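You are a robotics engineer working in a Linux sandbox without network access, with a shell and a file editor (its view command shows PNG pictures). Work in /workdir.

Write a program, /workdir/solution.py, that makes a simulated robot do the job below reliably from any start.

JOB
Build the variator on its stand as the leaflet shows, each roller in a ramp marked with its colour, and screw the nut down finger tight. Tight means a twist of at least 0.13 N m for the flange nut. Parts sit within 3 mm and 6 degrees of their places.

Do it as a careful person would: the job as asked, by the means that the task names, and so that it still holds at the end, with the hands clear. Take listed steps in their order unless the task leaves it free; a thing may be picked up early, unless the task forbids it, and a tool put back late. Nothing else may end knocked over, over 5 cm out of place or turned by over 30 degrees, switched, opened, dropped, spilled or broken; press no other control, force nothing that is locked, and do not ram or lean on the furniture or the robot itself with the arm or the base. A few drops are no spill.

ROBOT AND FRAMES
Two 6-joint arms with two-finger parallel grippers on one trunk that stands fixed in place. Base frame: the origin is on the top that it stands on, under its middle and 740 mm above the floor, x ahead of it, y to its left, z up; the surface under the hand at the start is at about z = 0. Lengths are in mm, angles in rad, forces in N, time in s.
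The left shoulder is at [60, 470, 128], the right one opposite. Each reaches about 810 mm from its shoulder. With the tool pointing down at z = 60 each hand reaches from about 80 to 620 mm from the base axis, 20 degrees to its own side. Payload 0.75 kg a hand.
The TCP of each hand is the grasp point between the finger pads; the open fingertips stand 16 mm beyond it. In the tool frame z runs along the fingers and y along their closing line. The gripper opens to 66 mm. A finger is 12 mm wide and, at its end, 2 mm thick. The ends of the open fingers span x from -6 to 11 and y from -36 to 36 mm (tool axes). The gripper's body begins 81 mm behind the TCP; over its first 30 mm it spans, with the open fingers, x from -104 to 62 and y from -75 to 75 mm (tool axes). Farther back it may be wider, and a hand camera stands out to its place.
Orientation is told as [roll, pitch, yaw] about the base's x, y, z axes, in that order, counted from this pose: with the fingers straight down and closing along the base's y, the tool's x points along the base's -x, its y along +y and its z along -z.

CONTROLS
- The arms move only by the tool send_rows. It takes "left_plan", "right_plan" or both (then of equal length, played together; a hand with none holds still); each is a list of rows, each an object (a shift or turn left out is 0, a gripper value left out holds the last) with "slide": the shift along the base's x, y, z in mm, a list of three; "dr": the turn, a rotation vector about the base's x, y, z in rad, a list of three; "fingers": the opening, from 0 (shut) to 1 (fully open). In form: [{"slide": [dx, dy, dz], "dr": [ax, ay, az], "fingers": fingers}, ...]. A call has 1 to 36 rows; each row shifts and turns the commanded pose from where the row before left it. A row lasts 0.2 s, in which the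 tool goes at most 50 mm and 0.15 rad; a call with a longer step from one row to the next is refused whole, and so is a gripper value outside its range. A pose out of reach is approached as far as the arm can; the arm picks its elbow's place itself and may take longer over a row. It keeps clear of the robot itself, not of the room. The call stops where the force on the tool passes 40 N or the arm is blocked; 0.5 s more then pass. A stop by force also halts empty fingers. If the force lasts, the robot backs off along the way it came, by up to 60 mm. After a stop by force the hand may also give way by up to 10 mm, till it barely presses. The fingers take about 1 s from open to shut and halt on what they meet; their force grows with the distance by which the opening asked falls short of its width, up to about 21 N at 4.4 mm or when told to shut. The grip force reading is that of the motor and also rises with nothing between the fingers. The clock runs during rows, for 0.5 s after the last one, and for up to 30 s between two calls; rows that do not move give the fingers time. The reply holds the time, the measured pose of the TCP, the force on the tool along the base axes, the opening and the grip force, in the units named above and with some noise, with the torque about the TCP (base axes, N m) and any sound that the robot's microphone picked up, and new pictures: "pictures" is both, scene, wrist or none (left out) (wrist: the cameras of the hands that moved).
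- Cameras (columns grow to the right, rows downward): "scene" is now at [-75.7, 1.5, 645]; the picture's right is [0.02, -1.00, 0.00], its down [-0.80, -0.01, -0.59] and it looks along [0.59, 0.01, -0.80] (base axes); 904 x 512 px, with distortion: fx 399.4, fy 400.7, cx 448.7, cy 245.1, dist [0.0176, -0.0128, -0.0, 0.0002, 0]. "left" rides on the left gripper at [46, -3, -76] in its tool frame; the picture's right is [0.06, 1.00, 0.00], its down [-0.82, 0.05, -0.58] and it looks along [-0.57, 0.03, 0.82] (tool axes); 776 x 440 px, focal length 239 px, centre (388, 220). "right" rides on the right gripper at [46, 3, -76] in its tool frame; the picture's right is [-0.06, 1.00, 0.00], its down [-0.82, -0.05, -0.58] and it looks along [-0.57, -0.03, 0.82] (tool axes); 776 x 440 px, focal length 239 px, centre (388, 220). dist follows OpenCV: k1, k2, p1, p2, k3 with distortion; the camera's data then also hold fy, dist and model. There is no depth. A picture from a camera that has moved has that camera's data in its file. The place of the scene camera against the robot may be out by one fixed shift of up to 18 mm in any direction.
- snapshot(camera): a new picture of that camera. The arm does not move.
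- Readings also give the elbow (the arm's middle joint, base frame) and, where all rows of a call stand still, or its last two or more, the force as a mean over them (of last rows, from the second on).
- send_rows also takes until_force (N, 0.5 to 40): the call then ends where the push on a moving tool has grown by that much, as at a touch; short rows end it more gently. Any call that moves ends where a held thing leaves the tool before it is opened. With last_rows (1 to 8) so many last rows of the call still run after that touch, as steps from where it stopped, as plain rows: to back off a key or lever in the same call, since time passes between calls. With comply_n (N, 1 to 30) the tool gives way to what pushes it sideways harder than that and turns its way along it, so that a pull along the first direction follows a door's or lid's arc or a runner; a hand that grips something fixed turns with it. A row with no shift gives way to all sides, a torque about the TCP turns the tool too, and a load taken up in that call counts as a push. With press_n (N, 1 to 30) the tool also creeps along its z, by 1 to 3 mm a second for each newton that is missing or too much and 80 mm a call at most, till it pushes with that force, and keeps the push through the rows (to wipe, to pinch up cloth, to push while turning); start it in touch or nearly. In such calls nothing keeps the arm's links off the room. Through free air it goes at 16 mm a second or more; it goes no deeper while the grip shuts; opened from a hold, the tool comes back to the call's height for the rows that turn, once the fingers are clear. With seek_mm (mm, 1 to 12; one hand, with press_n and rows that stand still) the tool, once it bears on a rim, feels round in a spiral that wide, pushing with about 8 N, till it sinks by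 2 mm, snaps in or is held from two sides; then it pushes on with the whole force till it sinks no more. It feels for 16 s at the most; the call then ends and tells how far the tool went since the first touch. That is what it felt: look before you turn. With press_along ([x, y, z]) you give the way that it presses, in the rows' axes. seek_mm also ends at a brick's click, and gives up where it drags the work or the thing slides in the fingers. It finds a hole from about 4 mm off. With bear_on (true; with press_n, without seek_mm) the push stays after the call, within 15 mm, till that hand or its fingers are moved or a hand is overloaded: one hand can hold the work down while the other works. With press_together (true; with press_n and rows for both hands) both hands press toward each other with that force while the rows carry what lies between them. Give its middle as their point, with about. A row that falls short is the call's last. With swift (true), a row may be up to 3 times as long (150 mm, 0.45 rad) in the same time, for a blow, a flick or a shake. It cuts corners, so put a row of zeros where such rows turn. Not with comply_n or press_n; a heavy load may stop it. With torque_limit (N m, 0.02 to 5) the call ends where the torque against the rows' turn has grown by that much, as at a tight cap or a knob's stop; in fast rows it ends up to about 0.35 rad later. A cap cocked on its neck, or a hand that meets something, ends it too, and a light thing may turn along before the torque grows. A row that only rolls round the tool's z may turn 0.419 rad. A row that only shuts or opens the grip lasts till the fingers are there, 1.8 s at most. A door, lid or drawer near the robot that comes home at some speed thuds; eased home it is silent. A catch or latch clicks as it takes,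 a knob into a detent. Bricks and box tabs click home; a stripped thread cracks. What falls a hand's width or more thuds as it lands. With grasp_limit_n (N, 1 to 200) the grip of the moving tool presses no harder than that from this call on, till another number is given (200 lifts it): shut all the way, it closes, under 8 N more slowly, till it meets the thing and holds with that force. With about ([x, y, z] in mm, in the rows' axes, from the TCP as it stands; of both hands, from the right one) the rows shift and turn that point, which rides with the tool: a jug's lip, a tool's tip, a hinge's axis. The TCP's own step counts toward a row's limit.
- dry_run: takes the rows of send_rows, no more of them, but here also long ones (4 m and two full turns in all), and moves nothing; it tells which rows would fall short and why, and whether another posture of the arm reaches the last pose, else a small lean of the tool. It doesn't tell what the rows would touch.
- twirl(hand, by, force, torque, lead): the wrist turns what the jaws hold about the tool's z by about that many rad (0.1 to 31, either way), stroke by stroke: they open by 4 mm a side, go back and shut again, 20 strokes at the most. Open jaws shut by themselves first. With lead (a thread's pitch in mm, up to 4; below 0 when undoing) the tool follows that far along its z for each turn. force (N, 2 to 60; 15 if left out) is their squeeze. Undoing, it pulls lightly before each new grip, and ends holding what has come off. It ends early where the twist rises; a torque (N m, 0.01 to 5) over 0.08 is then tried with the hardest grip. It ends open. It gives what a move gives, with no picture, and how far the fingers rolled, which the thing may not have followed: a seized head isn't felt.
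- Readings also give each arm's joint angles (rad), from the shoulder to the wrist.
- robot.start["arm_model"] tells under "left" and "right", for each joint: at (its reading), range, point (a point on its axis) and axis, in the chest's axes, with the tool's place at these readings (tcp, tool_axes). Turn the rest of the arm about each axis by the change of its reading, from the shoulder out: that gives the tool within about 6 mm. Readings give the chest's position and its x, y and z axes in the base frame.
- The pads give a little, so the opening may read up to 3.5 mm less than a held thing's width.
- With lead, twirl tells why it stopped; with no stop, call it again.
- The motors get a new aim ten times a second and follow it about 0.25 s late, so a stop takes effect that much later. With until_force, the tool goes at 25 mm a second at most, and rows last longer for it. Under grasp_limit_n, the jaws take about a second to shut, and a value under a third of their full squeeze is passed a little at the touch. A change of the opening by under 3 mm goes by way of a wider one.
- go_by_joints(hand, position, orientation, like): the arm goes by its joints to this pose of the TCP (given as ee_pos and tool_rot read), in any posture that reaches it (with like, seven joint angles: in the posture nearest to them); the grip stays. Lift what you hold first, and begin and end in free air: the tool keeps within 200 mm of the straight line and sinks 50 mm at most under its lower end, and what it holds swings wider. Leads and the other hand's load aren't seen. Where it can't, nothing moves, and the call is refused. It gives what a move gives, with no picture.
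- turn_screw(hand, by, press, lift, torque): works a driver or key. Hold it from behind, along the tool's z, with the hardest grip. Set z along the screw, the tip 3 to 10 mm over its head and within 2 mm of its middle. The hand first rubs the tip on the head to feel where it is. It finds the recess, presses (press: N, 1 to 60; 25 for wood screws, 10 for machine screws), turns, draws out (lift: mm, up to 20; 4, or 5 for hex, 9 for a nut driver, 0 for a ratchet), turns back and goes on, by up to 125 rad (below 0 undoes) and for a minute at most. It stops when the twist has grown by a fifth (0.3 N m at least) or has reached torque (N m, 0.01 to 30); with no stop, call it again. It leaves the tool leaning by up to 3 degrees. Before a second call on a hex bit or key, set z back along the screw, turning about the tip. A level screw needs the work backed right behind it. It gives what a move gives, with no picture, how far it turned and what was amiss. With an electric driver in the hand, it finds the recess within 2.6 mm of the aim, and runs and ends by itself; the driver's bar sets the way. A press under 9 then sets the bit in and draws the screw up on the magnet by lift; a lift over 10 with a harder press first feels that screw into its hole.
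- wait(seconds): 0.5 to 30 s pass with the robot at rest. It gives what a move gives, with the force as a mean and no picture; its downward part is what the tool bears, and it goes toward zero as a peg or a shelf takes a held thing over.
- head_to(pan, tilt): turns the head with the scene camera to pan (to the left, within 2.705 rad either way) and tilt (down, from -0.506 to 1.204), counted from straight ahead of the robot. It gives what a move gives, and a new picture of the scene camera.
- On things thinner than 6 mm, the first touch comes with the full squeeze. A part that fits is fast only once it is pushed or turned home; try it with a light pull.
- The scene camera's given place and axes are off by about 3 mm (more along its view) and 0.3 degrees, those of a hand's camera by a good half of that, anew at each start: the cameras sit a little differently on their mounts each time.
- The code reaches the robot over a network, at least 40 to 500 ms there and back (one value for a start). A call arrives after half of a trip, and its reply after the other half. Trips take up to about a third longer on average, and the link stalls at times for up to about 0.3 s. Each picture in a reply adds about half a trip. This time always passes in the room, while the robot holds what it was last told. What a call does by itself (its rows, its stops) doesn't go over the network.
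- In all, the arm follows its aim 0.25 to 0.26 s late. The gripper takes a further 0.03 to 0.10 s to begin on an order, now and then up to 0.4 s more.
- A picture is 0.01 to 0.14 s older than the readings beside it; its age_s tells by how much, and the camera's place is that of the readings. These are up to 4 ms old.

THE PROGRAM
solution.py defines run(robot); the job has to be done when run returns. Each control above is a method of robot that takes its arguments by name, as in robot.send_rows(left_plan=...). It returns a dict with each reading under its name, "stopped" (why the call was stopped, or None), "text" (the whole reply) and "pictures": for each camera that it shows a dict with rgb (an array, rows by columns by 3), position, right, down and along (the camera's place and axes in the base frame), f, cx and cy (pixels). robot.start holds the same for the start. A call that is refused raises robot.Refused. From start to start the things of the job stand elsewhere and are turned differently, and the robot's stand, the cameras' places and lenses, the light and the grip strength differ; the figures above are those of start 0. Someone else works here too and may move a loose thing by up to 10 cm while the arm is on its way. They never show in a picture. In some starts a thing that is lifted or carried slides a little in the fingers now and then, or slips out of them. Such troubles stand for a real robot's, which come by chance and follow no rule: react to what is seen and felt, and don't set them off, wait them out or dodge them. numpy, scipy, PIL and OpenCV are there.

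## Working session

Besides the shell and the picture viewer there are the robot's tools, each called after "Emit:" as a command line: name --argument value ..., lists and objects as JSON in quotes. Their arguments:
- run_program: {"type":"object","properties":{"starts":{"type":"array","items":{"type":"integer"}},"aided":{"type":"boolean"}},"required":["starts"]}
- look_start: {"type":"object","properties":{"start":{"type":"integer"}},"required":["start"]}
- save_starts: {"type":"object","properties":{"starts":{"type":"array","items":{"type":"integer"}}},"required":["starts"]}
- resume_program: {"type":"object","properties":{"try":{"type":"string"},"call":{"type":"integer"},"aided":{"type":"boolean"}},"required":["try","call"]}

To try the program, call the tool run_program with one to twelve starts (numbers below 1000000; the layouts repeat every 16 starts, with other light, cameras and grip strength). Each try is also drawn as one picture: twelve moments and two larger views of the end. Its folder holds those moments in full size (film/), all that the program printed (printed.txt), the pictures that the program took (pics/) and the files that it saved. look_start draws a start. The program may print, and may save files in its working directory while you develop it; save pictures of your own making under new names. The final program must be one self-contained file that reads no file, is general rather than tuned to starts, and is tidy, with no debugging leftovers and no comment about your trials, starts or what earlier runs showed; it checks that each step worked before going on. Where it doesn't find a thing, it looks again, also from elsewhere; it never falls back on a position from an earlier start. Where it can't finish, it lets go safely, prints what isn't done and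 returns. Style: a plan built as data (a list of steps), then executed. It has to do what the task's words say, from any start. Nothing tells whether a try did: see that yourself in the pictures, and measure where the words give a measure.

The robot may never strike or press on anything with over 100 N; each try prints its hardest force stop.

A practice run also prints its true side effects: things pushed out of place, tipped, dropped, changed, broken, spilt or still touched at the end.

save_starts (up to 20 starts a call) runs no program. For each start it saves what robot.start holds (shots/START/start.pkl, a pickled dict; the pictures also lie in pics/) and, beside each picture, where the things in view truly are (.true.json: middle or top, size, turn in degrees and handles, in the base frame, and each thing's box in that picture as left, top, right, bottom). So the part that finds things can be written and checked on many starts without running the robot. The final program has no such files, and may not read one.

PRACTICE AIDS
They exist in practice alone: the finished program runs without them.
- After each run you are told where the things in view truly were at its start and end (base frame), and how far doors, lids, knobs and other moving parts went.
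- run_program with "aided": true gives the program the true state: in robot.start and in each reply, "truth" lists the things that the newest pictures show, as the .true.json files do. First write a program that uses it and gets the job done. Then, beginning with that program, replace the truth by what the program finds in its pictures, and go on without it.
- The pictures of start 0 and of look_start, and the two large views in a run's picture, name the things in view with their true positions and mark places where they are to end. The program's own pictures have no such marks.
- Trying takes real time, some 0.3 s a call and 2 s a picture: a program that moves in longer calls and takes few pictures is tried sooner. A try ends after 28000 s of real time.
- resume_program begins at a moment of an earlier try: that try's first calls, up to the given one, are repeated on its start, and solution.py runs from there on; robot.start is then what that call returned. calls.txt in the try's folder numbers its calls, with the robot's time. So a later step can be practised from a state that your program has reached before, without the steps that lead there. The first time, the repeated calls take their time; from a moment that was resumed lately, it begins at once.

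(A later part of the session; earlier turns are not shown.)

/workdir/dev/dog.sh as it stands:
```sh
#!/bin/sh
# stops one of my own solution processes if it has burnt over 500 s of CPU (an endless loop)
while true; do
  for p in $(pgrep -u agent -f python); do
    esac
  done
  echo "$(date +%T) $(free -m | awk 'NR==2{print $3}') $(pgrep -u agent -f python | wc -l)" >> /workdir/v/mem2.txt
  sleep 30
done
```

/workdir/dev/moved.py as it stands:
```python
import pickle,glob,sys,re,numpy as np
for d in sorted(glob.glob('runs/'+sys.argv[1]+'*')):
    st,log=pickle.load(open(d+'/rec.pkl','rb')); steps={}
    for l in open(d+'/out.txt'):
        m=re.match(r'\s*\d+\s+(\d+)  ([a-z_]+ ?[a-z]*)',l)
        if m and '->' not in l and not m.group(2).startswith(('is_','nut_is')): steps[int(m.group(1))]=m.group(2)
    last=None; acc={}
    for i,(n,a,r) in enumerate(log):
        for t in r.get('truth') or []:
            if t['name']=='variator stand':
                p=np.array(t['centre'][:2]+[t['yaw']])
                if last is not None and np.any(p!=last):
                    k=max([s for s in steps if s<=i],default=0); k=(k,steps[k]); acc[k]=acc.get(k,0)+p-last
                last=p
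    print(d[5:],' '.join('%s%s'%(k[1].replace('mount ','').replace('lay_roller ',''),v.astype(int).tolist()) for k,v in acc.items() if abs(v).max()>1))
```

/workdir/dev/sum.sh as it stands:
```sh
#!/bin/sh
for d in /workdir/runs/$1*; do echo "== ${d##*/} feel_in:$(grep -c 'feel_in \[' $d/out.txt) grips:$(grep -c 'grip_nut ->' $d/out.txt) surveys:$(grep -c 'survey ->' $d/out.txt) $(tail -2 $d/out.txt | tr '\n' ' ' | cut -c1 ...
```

Emit:
run_program --starts '[34,38,63,41,35,37,45,39,43,46]' --aided true

```text
start 34: the program ran to its end; ended at 669 s after 341 calls; force stops 0; side effects: none; picture: runs/023_start34/film.png
truly, at the start (base frame, mm): steel sleeve middle [382.0, -94.0, 29.0], turned 41.0 degrees; variator pulley middle [401.0, 145.0, 24.0], turned -172.0 degrees; red roller middle [301.0, -195.0, 19.0], turned 0.0 degrees; green roller middle [246.0, -195.0, 19.0], turned 0.0 degrees; red roller middle [246.0, -257.0, 19.0], turned 0.0 degrees; green roller middle [301.0, -257.0, 19.0], turned 0.0 degrees; red roller middle [301.0, -319.0, 19.0], turned 0.0 degrees; green roller middle [246.0, -319.0, 19.0], turned 0.0 degrees; ramp plate middle [403.0, -306.0, 21.0], turned -54.0 degrees; flange nut middle [138.0, -128.0, 6.0], turned 4.0 degrees; brown shorts middle [365.0, 567.0, 38.0], its own corners (two of the hem, then the upper outer ends) [[376.0, 612.0, 5.0], [246.0, 603.0, 5.0], [247.0, 498.0, 10.0], [395.0, 473.0, 6.0]], the middle of its top edge [290.0, 546.0, 5.0], 18% lying open; small yellow tub middle [345.0, 560.0, 43.0], turned -90.0 degrees; red t-shirt middle [344.0, -784.0, 53.0], its own corners (two of the hem, then the upper outer ends) [[334.0, -719.0, 6.0], [308.0, -731.0, 5.0], [345.0, -698.0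, 5.0], [237.0, -763.0, 58.0]], the middle of its top edge [307.0, -817.0, 107.0], 11% lying open
truly, at the end (base frame, mm): variator pulley middle [296.0, -58.0, 49.0], turned 152.0 degrees; green roller middle [296.0, -30.0, 50.0], turned 92.0 degrees; red roller middle [320.0, -43.0, 50.0], turned 32.0 degrees; red roller middle [272.0, -44.0, 50.0], turned 152.0 degrees; green roller middle [272.0, -73.0, 50.0], turned -148.0 degrees; ramp plate middle [296.0, -58.0, 65.0], turned -89.0 degrees; flange nut middle [296.0, -57.0, 82.0], turned -47.0 degrees; brown shorts middle [365.0, 567.0, 38.0], its own corners (two of the hem, then the upper outer ends) [[376.0, 612.0, 5.0], [246.0, 603.0, 5.0], [247.0, 498.0, 10.0], [395.0, 473.0, 6.0]], the middle of its top edge [290.0, 546.0, 5.0], 18% lying open; small yellow tub middle [345.0, 560.0, 43.0], turned -90.0 degrees; red t-shirt middle [344.0, -784.0, 53.0], its own corners (two of the hem, then the upper outer ends) [[334.0, -719.0, 6.0], [308.0, -731.0, 5.0], [345.0, -698.0, 5.0], [237.0, -763.0, 58.0]], the middle of its top edge [307.0, -817.0, 107.0], 11% lying open; large white tub middle [235.0, -790.0, 43.0], turned -90.0 degrees; green t-shirt middle [106.0, -783.0, 53.0], its own corners (two of the hem, then the upper outer ends) [[171.0, -774.0, 6.0], [160.0, -748.0, 5.0], [192.0, -785.0, 5.0], [127.0, -676.0, 58.0]], the middle of its top edge [73.0, -746.0, 107.0], 11% lying open; variator stand middle [296.0, -57.0, 49.0], turned -90.0 degrees; variator parts board middle [340.0, -59.0, 7.0], turned -90.0 degrees

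start 38: the program ran to its end; ended at 624 s after 335 calls; force stops 0; side effects: none; picture: runs/023_start38/film.png
truly, at the start (base frame, mm): steel sleeve middle [439.0, 91.0, 29.0], turned 66.0 degrees; variator pulley middle [239.0, 160.0, 24.0], turned 160.0 degrees; red roller middle [301.0, -195.0, 19.0], turned 0.0 degrees; green roller middle [246.0, -195.0, 19.0], turned 0.0 degrees; red roller middle [246.0, -257.0, 19.0], turned 0.0 degrees; green roller middle [301.0, -257.0, 19.0], turned 0.0 degrees; red roller middle [301.0, -319.0, 19.0], turned 0.0 degrees; green roller middle [246.0, -319.0, 19.0], turned 0.0 degrees; ramp plate middle [402.0, -270.0, 21.0], turned -90.0 degrees; flange nut middle [439.0, -183.0, 16.0], turned -19.0 degrees; brown shorts middle [366.0, 566.0, 38.0], its own corners (two of the hem, then the upper outer ends) [[376.0, 612.0, 5.0], [246.0, 603.0, 5.0], [248.0, 498.0, 10.0], [396.0, 473.0, 6.0]], the middle of its top edge [290.0, 546.0, 5.0], 18% lying open; small yellow tub middle [345.0, 560.0, 43.0], turned -90.0 degrees; variator stand middle [295.0, -60.0, 49.0], turned -90.0 degrees; variator parts board middle [340.0, -60.0, 7.0], turned -90.0 degrees
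truly, at the end (base frame, mm): variator pulley middle [295.0, -58.0, 49.0], turned -91.0 degrees; ramp plate middle [296.0, -59.0, 65.0], turned -91.0 degrees; flange nut middle [295.0, -59.0, 82.0], turned 10.0 degrees; brown shorts middle [366.0, 566.0, 38.0], its own corners (two of the hem, then the upper outer ends) [[376.0, 612.0, 5.0], [246.0, 603.0, 5.0], [248.0, 498.0, 10.0], [396.0, 473.0, 6.0]], the middle of its top edge [290.0, 546.0, 5.0], 18% lying open; small yellow tub middle [345.0, 560.0, 43.0], turned -90.0 degrees; red t-shirt middle [343.0, -784.0, 53.0], its own corners (two of the hem, then the upper outer ends) [[334.0, -719.0, 6.0], [308.0, -731.0, 5.0], [345.0, -698.0, 5.0], [237.0, -763.0, 58.0]], the middle of its top edge [306.0, -817.0, 107.0], 11% lying open; large white tub middle [235.0, -790.0, 43.0], turned -90.0 degrees; green t-shirt middle [105.0, -783.0, 53.0], its own corners (two of the hem, then the upper outer ends) [[171.0, -774.0, 6.0], [159.0, -748.0, 5.0], [192.0, -785.0, 5.0], [127.0, -677.0, 58.0]], the middle of its top edge [73.0, -746.0, 107.0], 11% lying open; variator stand middle [295.0, -59.0, 49.0], turned -90.0 degrees; variator parts board middle [340.0, -60.0, 7.0], turned -90.0 degrees

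start 63: the program ran to its end; ended at 638 s after 320 calls; force stops 0; side effects: none; picture: runs/023_start63/film.png
truly, at the start (base frame, mm): steel sleeve middle [172.0, -182.0, 19.0], turned 27.0 degrees; variator pulley middle [290.0, 123.0, 24.0], turned 160.0 degrees; red roller middle [301.0, -245.0, 19.0], turned 0.0 degrees; green roller middle [246.0, -245.0, 19.0], turned 0.0 degrees; red roller middle [246.0, -307.0, 19.0], turned 0.0 degrees; green roller middle [301.0, -307.0, 19.0], turned 0.0 degrees; red roller middle [301.0, -369.0, 19.0], turned 0.0 degrees; green roller middle [246.0, -369.0, 19.0], turned 0.0 degrees; ramp plate middle [415.0, -40.0, 21.0], turned 92.0 degrees; flange nut middle [233.0, -16.0, 16.0], turned -71.0 degrees; brown shorts middle [366.0, 516.0, 38.0], its own corners (two of the hem, then the upper outer ends) [[376.0, 562.0, 5.0], [246.0, 553.0, 5.0], [248.0, 448.0, 10.0], [396.0, 423.0, 6.0]], the middle of its top edge [290.0, 496.0, 5.0], 18% lying open; small yellow tub middle [345.0, 510.0, 43.0], turned -90.0 degrees; variator stand middle [295.0, -110.0, 49.0], turned -90.0 degrees; variator parts board middle [340.0, -110.0, 7.0], turned -90.0 degrees
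truly, at the end (base frame, mm): variator pulley middle [298.0, -106.0, 49.0], turned -91.0 degrees; ramp plate middle [298.0, -106.0, 65.0], turned 149.0 degrees; flange nut middle [298.0, -106.0, 82.0], turned -111.0 degrees; brown shorts middle [366.0, 516.0, 38.0], its own corners (two of the hem, then the upper outer ends) [[376.0, 562.0, 5.0], [246.0, 553.0, 5.0], [248.0, 448.0, 10.0], [396.0, 423.0, 6.0]], the middle of its top edge [290.0, 496.0, 5.0], 18% lying open; small yellow tub middle [345.0, 510.0, 43.0], turned -90.0 degrees; variator stand middle [298.0, -106.0, 49.0], turned -90.0 degrees; red t-shirt middle [343.0, -834.0, 53.0], its own corners (two of the hem, then the upper outer ends) [[334.0, -769.0, 6.0], [308.0, -781.0, 5.0], [345.0, -748.0, 5.0], [237.0, -813.0, 58.0]], the middle of its top edge [306.0, -867.0, 107.0], 11% lying open; variator parts board middle [341.0, -109.0, 7.0], turned -90.0 degrees; large white tub middle [235.0, -840.0, 43.0], turned -90.0 degrees

start 41: the program ran to its end; ended at 572 s after 326 calls; force stops 0; side effects: none; picture: runs/023_start41/film.png
truly, at the start (base frame, mm): steel sleeve middle [449.0, 135.0, 29.0], turned 45.0 degrees; variator pulley middle [343.0, 247.0, 24.0], turned 31.0 degrees; red roller middle [301.0, -195.0, 19.0], turned 0.0 degrees; green roller middle [246.0, -195.0, 19.0], turned 0.0 degrees; red roller middle [246.0, -257.0, 19.0], turned 0.0 degrees; green roller middle [301.0, -257.0, 19.0], turned 0.0 degrees; red roller middle [301.0, -319.0, 19.0], turned 0.0 degrees; green roller middle [246.0, -319.0, 19.0], turned 0.0 degrees; ramp plate middle [156.0, -170.0, 11.0], turned -160.0 degrees; flange nut middle [404.0, -77.0, 16.0],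 turned 155.0 degrees; brown shorts middle [366.0, 566.0, 38.0], its own corners (two of the hem, then the upper outer ends) [[376.0, 612.0, 5.0], [246.0, 603.0, 5.0], [248.0, 498.0, 10.0], [396.0, 473.0, 6.0]], the middle of its top edge [290.0, 546.0, 5.0], 18% lying open; small yellow tub middle [345.0, 560.0, 43.0], turned -90.0 degrees; red t-shirt middle [343.0, -784.0, 53.0], its own corners (two of the hem, then the upper outer ends) [[334.0, -719.0, 6.0], [308.0, -731.0, 5.0], [345.0, -698.0, 5.0], [237.0, -763.0, 58.0]], the middle of its top edge [306.0, -817.0, 107.0], 11% lying open; large white tub middle [235.0, -790.0, 43.0], turned -90.0 degrees
truly, at the end (base frame, mm): steel sleeve middle [295.0, -60.0, 45.0], turned 25.0 degrees; variator pulley middle [294.0, -60.0, 49.0], turned -88.0 degrees; red roller middle [269.0, -47.0, 50.0], turned 151.0 degrees; red roller middle [318.0, -45.0, 50.0], turned 31.0 degrees; green roller middle [294.0, -32.0, 50.0], turned 92.0 degrees; ramp plate middle [295.0, -60.0, 65.0], turned 151.0 degrees; flange nut middle [403.0, -78.0, 16.0], turned 139.0 degrees; brown shorts middle [366.0, 566.0, 38.0], its own corners (two of the hem, then the upper outer ends) [[376.0, 612.0, 5.0], [246.0, 603.0, 5.0], [248.0, 498.0, 10.0], [396.0, 473.0, 6.0]], the middle of its top edge [290.0, 546.0, 5.0], 18% lying open; small yellow tub middle [345.0, 560.0, 43.0], turned -90.0 degrees; red t-shirt middle [343.0, -784.0, 53.0], its own corners (two of the hem, then the upper outer ends) [[334.0, -719.0, 6.0], [308.0, -731.0, 5.0], [345.0, -698.0, 5.0], [237.0, -763.0, 58.0]], the middle of its top edge [306.0, -817.0, 107.0], 11% lying open; large white tub middle [235.0, -790.0, 43.0], turned -90.0 degrees; green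 t-shirt middle [105.0, -783.0, 53.0], its own corners (two of the hem, then the upper outer ends) [[171.0, -774.0, 6.0], [159.0, -748.0, 5.0], [192.0, -785.0, 5.0], [127.0, -677.0, 58.0]], the middle of its top edge [73.0, -746.0, 107.0], 11% lying open

start 35: the program ran to its end; ended at 674 s after 383 calls; force stops 0; side effects: none; picture: runs/023_start35/film.png
truly, at the start (base frame, mm): steel sleeve middle [174.0, -201.0, 19.0], turned 174.0 degrees; variator pulley middle [366.0, 219.0, 24.0], turned -40.0 degrees; red roller middle [301.0, -195.0, 19.0], turned 0.0 degrees; green roller middle [246.0, -195.0, 19.0], turned 0.0 degrees; red roller middle [246.0, -257.0, 19.0], turned 0.0 degrees; green roller middle [301.0, -257.0, 19.0], turned 0.0 degrees; red roller middle [301.0, -319.0, 19.0], turned 0.0 degrees; green roller middle [246.0, -319.0, 19.0], turned 0.0 degrees; ramp plate middle [431.0, -59.0, 21.0], turned 101.0 degrees; flange nut middle [477.0, -161.0, 12.0], turned -85.0 degrees; brown shorts middle [365.0, 567.0, 38.0], its own corners (two of the hem, then the upper outer ends) [[376.0, 612.0, 5.0], [246.0, 603.0, 5.0], [247.0, 498.0, 10.0], [395.0, 473.0, 6.0]], the middle of its top edge [290.0, 546.0, 5.0], 18% lying open; small yellow tub middle [345.0, 560.0, 43.0], turned -90.0 degrees
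truly, at the end (base frame, mm): steel sleeve middle [296.0, -58.0, 45.0], turned 171.0 degrees; variator pulley middle [296.0, -58.0, 49.0], turned -92.0 degrees; green roller middle [320.0, -73.0, 50.0], turned -32.0 degrees; green roller middle [297.0, -30.0, 50.0], turned 88.0 degrees; ramp plate middle [296.0, -58.0, 65.0], turned 148.0 degrees; flange nut middle [295.0, -59.0, 82.0], turned -143.0 degrees; brown shorts middle [365.0, 567.0, 38.0], its own corners (two of the hem, then the upper outer ends) [[376.0, 612.0, 5.0], [246.0, 603.0, 5.0], [247.0, 498.0, 10.0], [395.0, 473.0, 6.0]], the middle of its top edge [290.0, 546.0, 5.0], 18% lying open; small yellow tub middle [345.0, 560.0, 43.0], turned -90.0 degrees; red t-shirt middle [344.0, -784.0, 53.0], its own corners (two of the hem, then the upper outer ends) [[334.0, -719.0, 6.0], [308.0, -731.0, 5.0], [345.0, -698.0, 5.0], [237.0, -763.0, 58.0]], the middle of its top edge [307.0, -817.0, 107.0], 11% lying open; large white tub middle [235.0, -790.0, 43.0], turned -90.0 degrees; green t-shirt middle [106.0, -783.0, 53.0], its own corners (two of the hem, then the upper outer ends) [[171.0, -774.0, 6.0], [160.0, -748.0, 5.0], [192.0, -785.0, 5.0], [127.0, -676.0, 58.0]], the middle of its top edge [73.0, -746.0, 107.0], 11% lying open; variator stand middle [295.0, -59.0, 49.0], turned -90.0 degrees

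start 37: the program ran to its end; ended at 601 s after 334 calls; force stops 0; side effects: none; picture: runs/023_start37/film.png
truly, at the start (base frame, mm): steel sleeve middle [412.0, 72.0, 29.0], turned 121.0 degrees; variator pulley middle [267.0, 127.0, 24.0], turned 103.0 degrees; red roller middle [301.0, -195.0, 19.0], turned 0.0 degrees; green roller middle [246.0, -195.0, 19.0], turned 0.0 degrees; red roller middle [246.0, -257.0, 19.0], turned 0.0 degrees; green roller middle [301.0, -257.0, 19.0], turned 0.0 degrees; red roller middle [301.0, -319.0, 19.0], turned 0.0 degrees; green roller middle [246.0, -319.0, 19.0], turned 0.0 degrees; ramp plate middle [419.0, -247.0, 21.0], turned 151.0 degrees; flange nut middle [167.0, -123.0, 6.0], turned 12.0 degrees; brown shorts middle [365.0, 567.0, 38.0], its own corners (two of the hem, then the upper outer ends) [[376.0, 612.0, 5.0], [246.0, 603.0, 5.0], [247.0, 498.0, 10.0], [395.0, 473.0, 6.0]], the middle of its top edge [290.0, 546.0, 5.0], 18% lying open; small yellow tub middle [345.0, 560.0, 43.0], turned -90.0 degrees; variator stand middle [295.0, -60.0, 49.0], turned -90.0 degrees; variator parts board middle [340.0, -60.0, 7.0], turned -90.0 degrees
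truly, at the end (base frame, mm): variator pulley middle [297.0, -57.0, 49.0], turned 33.0 degrees; green roller middle [322.0, -69.0, 50.0], turned -27.0 degrees; red roller middle [298.0, -85.0, 50.0], turned -87.0 degrees; red roller middle [320.0, -42.0, 50.0], turned 33.0 degrees; green roller middle [295.0, -29.0, 50.0], turned 93.0 degrees; ramp plate middle [296.0, -57.0, 65.0], turned 153.0 degrees; flange nut middle [296.0, -57.0, 82.0], turned 4.0 degrees; brown shorts middle [365.0, 567.0, 38.0], its own corners (two of the hem, then the upper outer ends) [[376.0, 612.0, 5.0], [246.0, 603.0, 5.0], [247.0, 498.0, 10.0], [395.0, 473.0, 6.0]], the middle of its top edge [290.0, 546.0, 5.0], 18% lying open; small yellow tub middle [345.0, 560.0, 43.0], turned -90.0 degrees; red t-shirt middle [344.0, -784.0, 53.0], its own corners (two of the hem, then the upper outer ends) [[334.0, -719.0, 6.0], [308.0, -731.0, 5.0], [345.0, -698.0, 5.0], [237.0, -763.0, 58.0]], the middle of its top edge [307.0, -817.0, 107.0], 11% lying open; large white tub middle [235.0, -790.0, 43.0], turned -90.0 degrees; green t-shirt middle [106.0, -783.0, 53.0], its own corners (two of the hem, then the upper outer ends) [[171.0, -774.0, 6.0], [160.0, -748.0, 5.0], [192.0, -785.0, 5.0], [127.0, -676.0, 58.0]], the middle of its top edge [73.0, -746.0, 107.0], 11% lying open; variator stand middle [296.0, -57.0, 49.0], turned -90.0 degrees; variator parts board middle [341.0, -59.0, 7.0], turned -90.0 degrees

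start 45: the program ran to its end; ended at 638 s after 328 calls; force stops 0; side effects: none; picture: runs/023_start45/film.png
truly, at the start (base frame, mm): steel sleeve middle [404.0, 240.0, 29.0], turned 15.0 degrees; variator pulley middle [166.0, 54.0, 15.0], turned 173.0 degrees; red roller middle [301.0, -195.0, 19.0], turned 0.0 degrees; green roller middle [246.0, -195.0, 19.0], turned 0.0 degrees; red roller middle [246.0, -257.0, 19.0], turned 0.0 degrees; green roller middle [301.0, -257.0, 19.0], turned 0.0 degrees; red roller middle [301.0, -319.0, 19.0], turned 0.0 degrees; green roller middle [246.0, -319.0, 19.0], turned 0.0 degrees; ramp plate middle [262.0, -416.0, 18.0], turned 60.0 degrees; flange nut middle [442.0, -174.0, 16.0], turned -125.0 degrees; brown shorts middle [365.0, 567.0, 38.0], its own corners (two of the hem, then the upper outer ends) [[376.0, 612.0, 5.0], [246.0, 603.0, 5.0], [247.0, 498.0, 10.0], [395.0, 473.0, 6.0]], the middle of its top edge [290.0, 546.0, 5.0], 18% lying open; small yellow tub middle [345.0, 560.0, 43.0], turned -90.0 degrees; variator stand middle [295.0, -60.0, 49.0], turned -90.0 degrees; variator parts board middle [340.0, -60.0, 7.0], turned -90.0 degrees
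truly, at the end (base frame, mm): steel sleeve middle [296.0, -58.0, 45.0], turned -65.0 degrees; variator pulley middle [296.0, -58.0, 49.0], turned 150.0 degrees; green roller middle [296.0, -30.0, 50.0], turned 90.0 degrees; ramp plate middle [296.0, -58.0, 65.0], turned 150.0 degrees; flange nut middle [296.0, -58.0, 82.0], turned -168.0 degrees; brown shorts middle [365.0, 567.0, 38.0], its own corners (two of the hem, then the upper outer ends) [[376.0, 612.0, 5.0], [246.0, 603.0, 5.0], [247.0, 498.0, 10.0], [395.0, 473.0, 6.0]], the middle of its top edge [290.0, 546.0, 5.0], 18% lying open; small yellow tub middle [345.0, 560.0, 43.0], turned -90.0 degrees; red t-shirt middle [344.0, -784.0, 53.0], its own corners (two of the hem, then the upper outer ends) [[334.0, -719.0, 6.0], [308.0, -731.0, 5.0], [345.0, -698.0, 5.0], [237.0, -763.0, 58.0]], the middle of its top edge [307.0, -817.0, 107.0], 11% lying open; large white tub middle [235.0, -790.0, 43.0], turned -90.0 degrees; green t-shirt middle [106.0, -783.0, 53.0], its own corners (two of the hem, then the upper outer ends) [[171.0, -774.0, 6.0], [160.0, -748.0, 5.0], [192.0, -785.0, 5.0], [127.0, -676.0, 58.0]], the middle of its top edge [73.0, -746.0, 107.0], 11% lying open; variator stand middle [296.0, -58.0, 49.0], turned -90.0 degrees; variator parts board middle [340.0, -59.0, 7.0], turned -90.0 degrees

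start 39: the program ran to its end; ended at 360 s after 173 calls; force stops 0; side effects: none; picture: runs/023_start39/film.png
truly, at the start (base frame, mm): steel sleeve middle [171.0, -163.0, 12.0], turned -90.0 degrees; variator pulley middle [353.0, 185.0, 24.0], turned -107.0 degrees; red roller middle [301.0, -195.0, 19.0], turned 0.0 degrees; green roller middle [246.0, -195.0, 19.0], turned 0.0 degrees; red roller middle [246.0, -257.0, 19.0], turned 0.0 degrees; green roller middle [301.0, -257.0, 19.0], turned 0.0 degrees; red roller middle [301.0, -319.0, 19.0], turned 0.0 degrees; green roller middle [246.0, -319.0, 19.0], turned 0.0 degrees; ramp plate middle [425.0, -350.0, 21.0], turned 171.0 degrees; flange nut middle [418.0, -119.0, 16.0], turned 63.0 degrees; brown shorts middle [365.0, 567.0, 38.0], its own corners (two of the hem, then the upper outer ends) [[376.0, 612.0, 5.0], [246.0, 603.0, 5.0], [247.0, 498.0, 10.0], [395.0, 473.0, 6.0]], the middle of its top edge [290.0, 546.0, 5.0], 18% lying open; small yellow tub middle [345.0, 560.0, 43.0], turned -90.0 degrees; variator stand middle [295.0, -60.0, 49.0], turned -90.0 degrees; variator parts board middle [340.0, -60.0, 7.0], turned -90.0 degrees
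truly, at the end (base frame, mm): steel sleeve middle [296.0, -60.0, 45.0], turned -96.0 degrees; variator pulley middle [296.0, -60.0, 49.0], turned 153.0 degrees; red roller middle [301.0, -139.0, 19.0], turned 1.0 degrees; green roller middle [246.0, -195.0, 19.0], turned 0.0 degrees; red roller middle [319.0, -44.0, 50.0], turned 33.0 degrees; green roller middle [301.0, -257.0, 19.0], turned 0.0 degrees; red roller middle [271.0, -47.0, 50.0], turned -27.0 degrees; green roller middle [246.0, -319.0, 19.0], turned 0.0 degrees; ramp plate middle [425.0, -350.0, 21.0], turned 171.0 degrees; flange nut middle [418.0, -119.0, 16.0], turned 63.0 degrees; brown shorts middle [365.0, 567.0, 38.0], its own corners (two of the hem, then the upper outer ends) [[376.0, 612.0, 5.0], [246.0, 603.0, 5.0], [247.0, 498.0, 10.0], [395.0, 473.0, 6.0]], the middle of its top edge [290.0, 546.0, 5.0], 18% lying open; small yellow tub middle [345.0, 560.0, 43.0], turned -90.0 degrees; red t-shirt middle [344.0, -784.0, 53.0], its own corners (two of the hem, then the upper outer ends) [[334.0, -719.0, 6.0], [308.0, -731.0, 5.0], [345.0, -698.0, 5.0], [237.0, -763.0, 58.0]], the middle of its top edge [307.0, -817.0, 107.0], 11% lying open; large white tub middle [235.0, -790.0, 43.0], turned -90.0 degrees; green t-shirt middle [106.0, -783.0, 53.0], its own corners (two of the hem, then the upper outer ends) [[171.0, -774.0, 6.0], [160.0, -748.0, 5.0], [192.0, -785.0, 5.0], [127.0, -676.0, 58.0]], the middle of its top edge [73.0, -746.0, 107.0], 11% lying open; variator stand middle [295.0, -60.0, 49.0], turned -90.0 degrees

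start 43: the program ran to its end; ended at 152 s after 38 calls; force stops 0; side effects: none; picture: runs/023_start43/film.png
truly, at the start (base frame, mm): steel sleeve middle [357.0, 229.0, 29.0], turned 64.0 degrees; variator pulley middle [153.0, -27.0, 14.0], turned -101.0 degrees; red roller middle [301.0, -195.0, 19.0], turned 0.0 degrees; green roller middle [246.0, -195.0, 19.0], turned 0.0 degrees; red roller middle [246.0, -257.0, 19.0], turned 0.0 degrees; green roller middle [301.0, -257.0, 19.0], turned 0.0 degrees; red roller middle [301.0, -319.0, 19.0], turned 0.0 degrees; green roller middle [246.0, -319.0, 19.0], turned 0.0 degrees; ramp plate middle [416.0, -151.0, 21.0], turned -178.0 degrees; flange nut middle [405.0, -4.0, 16.0], turned -127.0 degrees; brown shorts middle [366.0, 566.0, 38.0], its own corners (two of the hem, then the upper outer ends) [[376.0, 612.0, 5.0], [246.0, 603.0, 5.0], [248.0, 498.0, 10.0], [396.0, 473.0, 6.0]], the middle of its top edge [290.0, 546.0, 5.0], 18% lying open; small yellow tub middle [345.0, 560.0, 43.0], turned -90.0 degrees; variator stand middle [295.0, -60.0, 49.0], turned -90.0 degrees; variator parts board middle [340.0, -60.0, 7.0], turned -90.0 degrees; red t-shirt middle [343.0, -784.0, 53.0], its own corners (two of the hem, then the upper outer ends) [[334.0, -719.0, 6.0], [308.0, -731.0, 5.0], [345.0, -698.0, 5.0], [237.0, -763.0, 58.0]], the middle of its top edge [306.0, -817.0, 107.0], 11% lying open
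truly, at the end (base frame, mm): steel sleeve middle [357.0, 229.0, 29.0], turned 64.0 degrees; variator pulley middle [153.0, -27.0, 14.0], turned -101.0 degrees; red roller middle [301.0, -195.0, 19.0], turned 0.0 degrees; green roller middle [246.0, -195.0, 19.0], turned 0.0 degrees; red roller middle [246.0, -257.0, 19.0], turned 0.0 degrees; green roller middle [301.0, -257.0, 19.0], turned 0.0 degrees; red roller middle [301.0, -319.0, 19.0], turned 0.0 degrees; green roller middle [246.0, -319.0, 19.0], turned 0.0 degrees; ramp plate middle [416.0, -151.0, 21.0], turned -178.0 degrees; flange nut middle [405.0, -4.0, 16.0], turned -127.0 degrees; brown shorts middle [366.0, 566.0, 38.0], its own corners (two of the hem, then the upper outer ends) [[376.0, 612.0, 5.0], [246.0, 603.0, 5.0], [248.0, 498.0, 10.0], [396.0, 473.0, 6.0]], the middle of its top edge [290.0, 546.0, 5.0], 18% lying open; small yellow tub middle [345.0, 560.0, 43.0], turned -90.0 degrees; red t-shirt middle [343.0, -784.0, 53.0], its own corners (two of the hem, then the upper outer ends) [[334.0, -719.0, 6.0], [308.0, -731.0, 5.0], [345.0, -698.0, 5.0], [237.0, -763.0, 58.0]], the middle of its top edge [306.0, -817.0, 107.0], 11% lying open; large white tub middle [235.0, -790.0, 43.0], turned -90.0 degrees; green t-shirt middle [105.0, -783.0, 53.0], its own corners (two of the hem, then the upper outer ends) [[171.0, -774.0, 6.0], [159.0, -748.0, 5.0], [192.0, -785.0, 5.0], [127.0, -677.0, 58.0]], the middle of its top edge [73.0, -746.0, 107.0], 11% lying open

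start 46: the program ran to its end; ended at 721 s after 382 calls; force stops 0; side effects: none; picture: runs/023_start46/film.png
truly, at the start (base frame, mm): steel sleeve middle [437.0, 166.0, 29.0], turned 142.0 degrees; variator pulley middle [426.0, -151.0, 24.0], turned 179.0 degrees; red roller middle [301.0, -195.0, 19.0], turned 0.0 degrees; green roller middle [246.0, -195.0, 19.0], turned 0.0 degrees; red roller middle [246.0, -257.0, 19.0], turned 0.0 degrees; green roller middle [301.0, -257.0, 19.0], turned 0.0 degrees; red roller middle [301.0, -319.0, 19.0], turned 0.0 degrees; green roller middle [246.0, -319.0, 19.0], turned 0.0 degrees; ramp plate middle [158.0, -37.0, 11.0], turned 154.0 degrees; flange nut middle [433.0, 19.0, 16.0], turned -43.0 degrees; variator stand middle [295.0, -60.0, 49.0], turned -90.0 degrees; variator parts board middle [340.0, -60.0, 7.0], turned -90.0 degrees; variator leaflet middle [616.0, -61.0, 133.0], turned -91.0 degrees
truly, at the end (base frame, mm): variator pulley middle [297.0, -57.0, 49.0], turned 153.0 degrees; ramp plate middle [297.0, -57.0, 65.0], turned 152.0 degrees; flange nut middle [297.0, -57.0, 82.0], turned -113.0 degrees; brown shorts middle [366.0, 566.0, 38.0], its own corners (two of the hem, then the upper outer ends) [[376.0, 612.0, 5.0], [246.0, 603.0, 5.0], [248.0, 498.0, 10.0], [396.0, 473.0, 6.0]], the middle of its top edge [290.0, 546.0, 5.0], 18% lying open; small yellow tub middle [345.0, 560.0, 43.0], turned -90.0 degrees; red t-shirt middle [343.0, -784.0, 53.0], its own corners (two of the hem, then the upper outer ends) [[334.0, -719.0, 6.0], [308.0, -731.0, 5.0], [345.0, -698.0, 5.0], [237.0, -763.0, 58.0]], the middle of its top edge [306.0, -817.0, 107.0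], 11% lying open; large white tub middle [235.0, -790.0, 43.0], turned -90.0 degrees; green t-shirt middle [105.0, -783.0, 53.0], its own corners (two of the hem, then the upper outer ends) [[171.0, -774.0, 6.0], [159.0, -748.0, 5.0], [192.0, -785.0, 5.0], [127.0, -677.0, 58.0]], the middle of its top edge [73.0, -746.0, 107.0], 11% lying open; variator stand middle [297.0, -57.0, 49.0], turned -90.0 degrees; variator parts board middle [341.0, -59.0, 7.0], turned -90.0 degrees
```

```bash
cd /workdir; dev/sum.sh 023 6; python dev/moved.py 023
```

```text
== 023_start34 feel_in:0 grips:7 surveys:1 The variator is built; the nut took 0.28 N m. cpu 24 mem 292 
 358 191      FAILED the green roller is no longer where it was seen
 361 192  is_laid -> False 
 369 195      FAILED the green roller is no longer where it was seen
 372 196  is_laid -> False 
== 023_start35 feel_in:1 grips:8 surveys:1 The variator is built; the nut took 0.27 N m. cpu 25 mem 288 
== 023_start37 feel_in:1 grips:7 surveys:1 The variator is built; the nut took 0.33 N m. cpu 26 mem 288 
== 023_start38 feel_in:0 grips:7 surveys:1 The variator is built; the nut took 0.28 N m. cpu 27 mem 291 
 293 160      FAILED the green roller is no longer where it was seen
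 296 161  is_laid -> False 
== 023_start39 feel_in:0 grips:0 surveys:6 Not done: lay red roller 3 in a ramp of its colour; lay green roller 1 in a ramp of its colour; lay green roll
 251 125      FAILED no way was found to take the red roller from [ 305. -146.   18.]
 254 126  is_laid -> False 
 306 155      FAILED no way was found to take the red roller from [ 305. -146.   18.]
 309 156  is_laid -> False 
 318 159      FAILED no way was found to take the red roller from [ 305. -146.   18.]
 320 160  is_laid -> False 
== 023_start41 feel_in:1 grips:0 surveys:1 Not done: screw the flange nut down finger tight cpu 26 mem 276 
 456 266      FAILED the fingers did not close well on the flange nut
 472 275      FAILED the fingers did not close well on the nut
 477 276  nut_is_tight -> False 
 491 285      FAILED the fingers did not close well on the nut
 497 286  nut_is_tight -> False 
 517 300      FAILED the fingers did not close well on the nut
== 023_start43 feel_in:0 grips:0 surveys:5 Not done: slide the sleeve onto the shaft; slide the pulley onto the sleeve; lay red roller 1 in a ramp of its
  49  11      FAILED no way was found to take the sleeve from [362. 237.  31.]
  57  13  is_mounted -> False 
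  71  17      FAILED no way was found to take the sleeve from [362. 237.  31.]
  79  19  is_mounted -> False 
  94  23      FAILED no way was found to take the sleeve from [362. 237.  31.]
 102  25  is_mounted -> False 
== 023_start45 feel_in:0 grips:7 surveys:1 The variator is built; the nut took 0.21 N m. cpu 24 mem 286 
== 023_start46 feel_in:5 grips:7 surveys:1 The variator is built; the nut took 0.28 N m. cpu 26 mem 288 
== 023_start63 feel_in:0 grips:7 surveys:1 The variator is built; the nut took 0.22 N m. cpu 24 mem 290 
 330 171      FAILED the green roller is no longer where it was seen
 333 172  is_laid -> False 
023_start34 tighten_nut[1, 3, 0]
023_start35 
023_start37 tighten_nut[1, 2, 0]
023_start38 
023_start39 
023_start41 
023_start43 
023_start45 
023_start46 tighten_nut[2, 3, 0]
023_start63 tighten_nut[3, 4, 0]
```

```bash
cd /workdir; awk '$1>=440 && $1<=474' runs/023_start41/out.txt | cut -c1-140; echo; awk '$1>=35 && $1<=50' runs/023_start43/out.txt | grep -v "bare_st"| cut -c1-190; grep "survey ->" runs/023_start43/out.txt | head -1| cut -c1-250; echo; awk '$1>=225 && $1<=252' runs/023_start39/out.txt | cut -c1-150; echo;  awk '$1>=350 && $1<=360' runs/023_start34/out.txt | cut -c1-150
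```

```text
 440 255    lower ->  gap 0.2 [([295.0, -60.0, 65.0], 151.0, 1)]
 441 257    set_fingers ->  40 w 40.1
 443 258  is_mounted ramp plate
 445 259    #114 plate fit[286.8 -58.5  53.4]<t0 y31> sh0.81 n164 d [ 1.3 -0.4  0.1]
 445 259    #115 covered_pulley fit[285.9 -59.1  53. ]<t0 y32> sh0.45 n300 d [ 0.4 -0.9 -0.3]
 445 259  is_mounted -> True 
 445 259  start_nut
 445 259    inspect flange nut [388.  -72.2  15.8]
 448 260      #116 flange nut fit[395.7 -74.6   8.1]<t0 y-19> sh1.00 n72 d [ 7.7 -2.4 -7.7]
 448 260    inspect -> (right [395.7 -74.6   8.1]<t0 y-19>) 
 448 260    pick right flange nut [395.7 -74.6   8.1]<t0 y-19> [396.  -73.5  29.2]<t0 y71>
 452 262      #117 nut fit[395.4 -74.5   8.4]<t1 y-25> sh0.97 n70 d [-0.3  0.1  0.3]
 454 263      settle ->  [-0.2 -0.2  0.5]
 454 264      #118 nut fit[395.6 -74.6   8.7]<t1 y-24> sh0.97 n70 d [ 0.2 -0.1  0.3]
 455 265      set_fingers ->  0 w 21.7
 456 266      set_fingers ->  35 w 35.2
 456 266      FAILED the fingers did not close well on the flange nut
 456 266    FAILED the fingers did not close well on the flange nut
 456 266  nut_is_on
 459 267    #119 nut fit[285.4 -59.1  77. ]<t0 y35> sh0.44 n71 d [-0.6 -0.1  2.2]
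 459 267  nut_is_on -> True 
 459 267  tighten_nut
 463 269      roll ->  q -2.59 lag -0.010 twist 0.01 z 118.3
 463 269      #120 covered_pulley fit[286.2 -58.   52.8]<t0 y33> sh0.76 n242 d [ 0.2  1.1 -0.1]
 463 269      #121 nut fit[286.8 -57.6  75.3]<t0 y61> sh0.48 n71 d [0.7 0.5 0.6]
 465 270      settle ->  [-0.1  0.4 -1.5]
 467 271      set_fingers ->  0 w 11.3
 468 272      set_fingers ->  30 w 30.3
 469 273      settle ->  [-0.2 -0.4  0.2]
 471 274      set_fingers ->  0 w 11.3
 472 275      set_fingers ->  30 w 30.2
 472 275      FAILED the fingers did not close well on the nut
 472 275    FAILED the fingers did not close well on the nut
 472 275  nut_is_tight

  37   9      calibrate ->  [-0.1 -0.1 -0.   1.2  2.  -2.7] [14.4 10.   0.6  0.  -0.2 -0. ]
  43  10      calibrate ->  [-0.6  0.1 -0.4  1.1  2.  -3.2] [ 9.   9.   0.7  0.   0.2 -0.2]
  49  11      #12 sleeve fit[361.8 237.1  12. ]<t1 y-1> sh0.79 n81 d [-10.3  -6.8 -17. ]
  49  11      #13 flange nut fit[371.4 229.2  10.5]<t0 y22> sh0.56 n72 d [  9.6  -8.  -20.5]
  49  11    inspect -> (left [361.8 237.1  12. ]<t1 y-1>) 
  49  11      FAILED no way was found to take the sleeve from [362. 237.  31.]
  49  11    FAILED no way was found to take the sleeve from [362. 237.  31.]
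  49  11  is_mounted sleeve
   5   3    survey ->  sleve:372,243;394,3;337,226;206,32; puley:156,-20;197,-5; ramte:421,-143;248,-204; flaut:404,3;381,249;346,231;212,33; reder:302,-188;247,-251;302,-312; greer:249,-314;248,-188;304,-251;

 225 110      set_fingers ->  0 w 12.7
 226 111      #51 red roller fit[ 1.9 -6.7 15.5]<t90 y90> sh1.00 n15 d [-1.1 -0.   0.1]
 231 112    #52 pulley fit[301.1 -67.4  33.5]<t0 y32> sh0.86 n252 d [-0.3 -0.3 -0.4]
 231 112    line_up  7
 231 112      #53 red roller fit[ 1.9 -6.7 15.6]<t90 y90> sh0.80 n15 d [-0.1 -0.   0.1]
 231 112      #54 pulley fit[301.1 -67.4  33.5]<t0 y32> sh0.86 n252 d [ 0. -0. -0.]
 238 117      settle ->  [ 0.3 -0.  -0.5]
 238 117    lower [329.7 -57.4  53.3]<t90 y122> -0.00
 241 119    lower ->  gap -0.1 
 243 121    set_fingers ->  22 w 21.8
 245 122  is_laid red roller 0
 246 123    #55 pulley fit[301.6 -67.3  33.9]<t0 y32> sh0.87 n330 d [0.5 0.  0.4]
 246 123    #56 red roller fit[329.2 -57.5  50.3]<t90 y121> sh0.52 n42 d [ 0.6  0.9 -0. ]
 246 123  is_laid -> True 
 246 123  lay_roller red roller 2
 246 123    inspect red roller [ 300.4 -202.    18.6]
 249 124      #57 red roller fit[ 304.7 -161.4   17.7]<t90 y93> sh0.86 n44 d [ 4.3 40.5 -0.9]
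 251 125      #58 red roller fit[ 305.1 -153.1   17.7]<t90 y90> sh0.77 n44 d [ 0.7  1.7 -0. ]
 251 125    inspect -> (right [ 305.1 -153.1   17.7]<t90 y90>) 
 251 125      FAILED no way was found to take the red roller from [ 305. -146.   18.]
 251 125    FAILED no way was found to take the red roller from [ 305. -146.   18.]
 251 125  is_laid red roller 2

 350 187  is_laid green roller 3
 351 188    #85 pulley fit[307.5 -65.   33.7]<t0 y33> sh0.75 n381 d [ 0.4 -0.1  0. ]
 351 188    #86 green roller fit[280.2 -74.6  50.1]<t90 y-58> sh0.86 n42 d [-0.5 -0.3  0. ]
 351 188  is_laid -> True 
 351 188  lay_roller green roller 5
 351 188    inspect green roller [ 313.8 -264.5   18.6]
 354 189      #87 green roller fit[ 304.1 -263.7   19.6]<t89 y3> sh0.73 n44 d [-9.6  0.8  1. ]
 354 189    inspect -> (right [ 304.1 -263.7   19.6]<t89 y3>) 
 354 189    pick right green roller [ 304.1 -263.7   19.6]<t89 y3> [ 310.7 -259.9   34.6]<t1 y-267>
 358 191      #88 green roller fit[ 306.2 -263.3   20.6]<t89 y3> sh0.33 n42 d [2.1 0.4 1. ]
 358 191      FAILED the green roller is no longer where it was seen
 358 191    FAILED the green roller is no longer where it was seen
 358 191  is_laid green roller 5
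```

```bash
cd /workdir; wc -l src/*.py; pgrep -fa dog.sh
```

```text
  106 src/1_base.py
  227 src/2_vision.py
  227 src/3_shapes.py
  244 src/4_arm.py
  225 src/5_bench.py
  156 src/6_grips.py
  229 src/7_cell.py
  374 src/8_job.py
 1788 total
```

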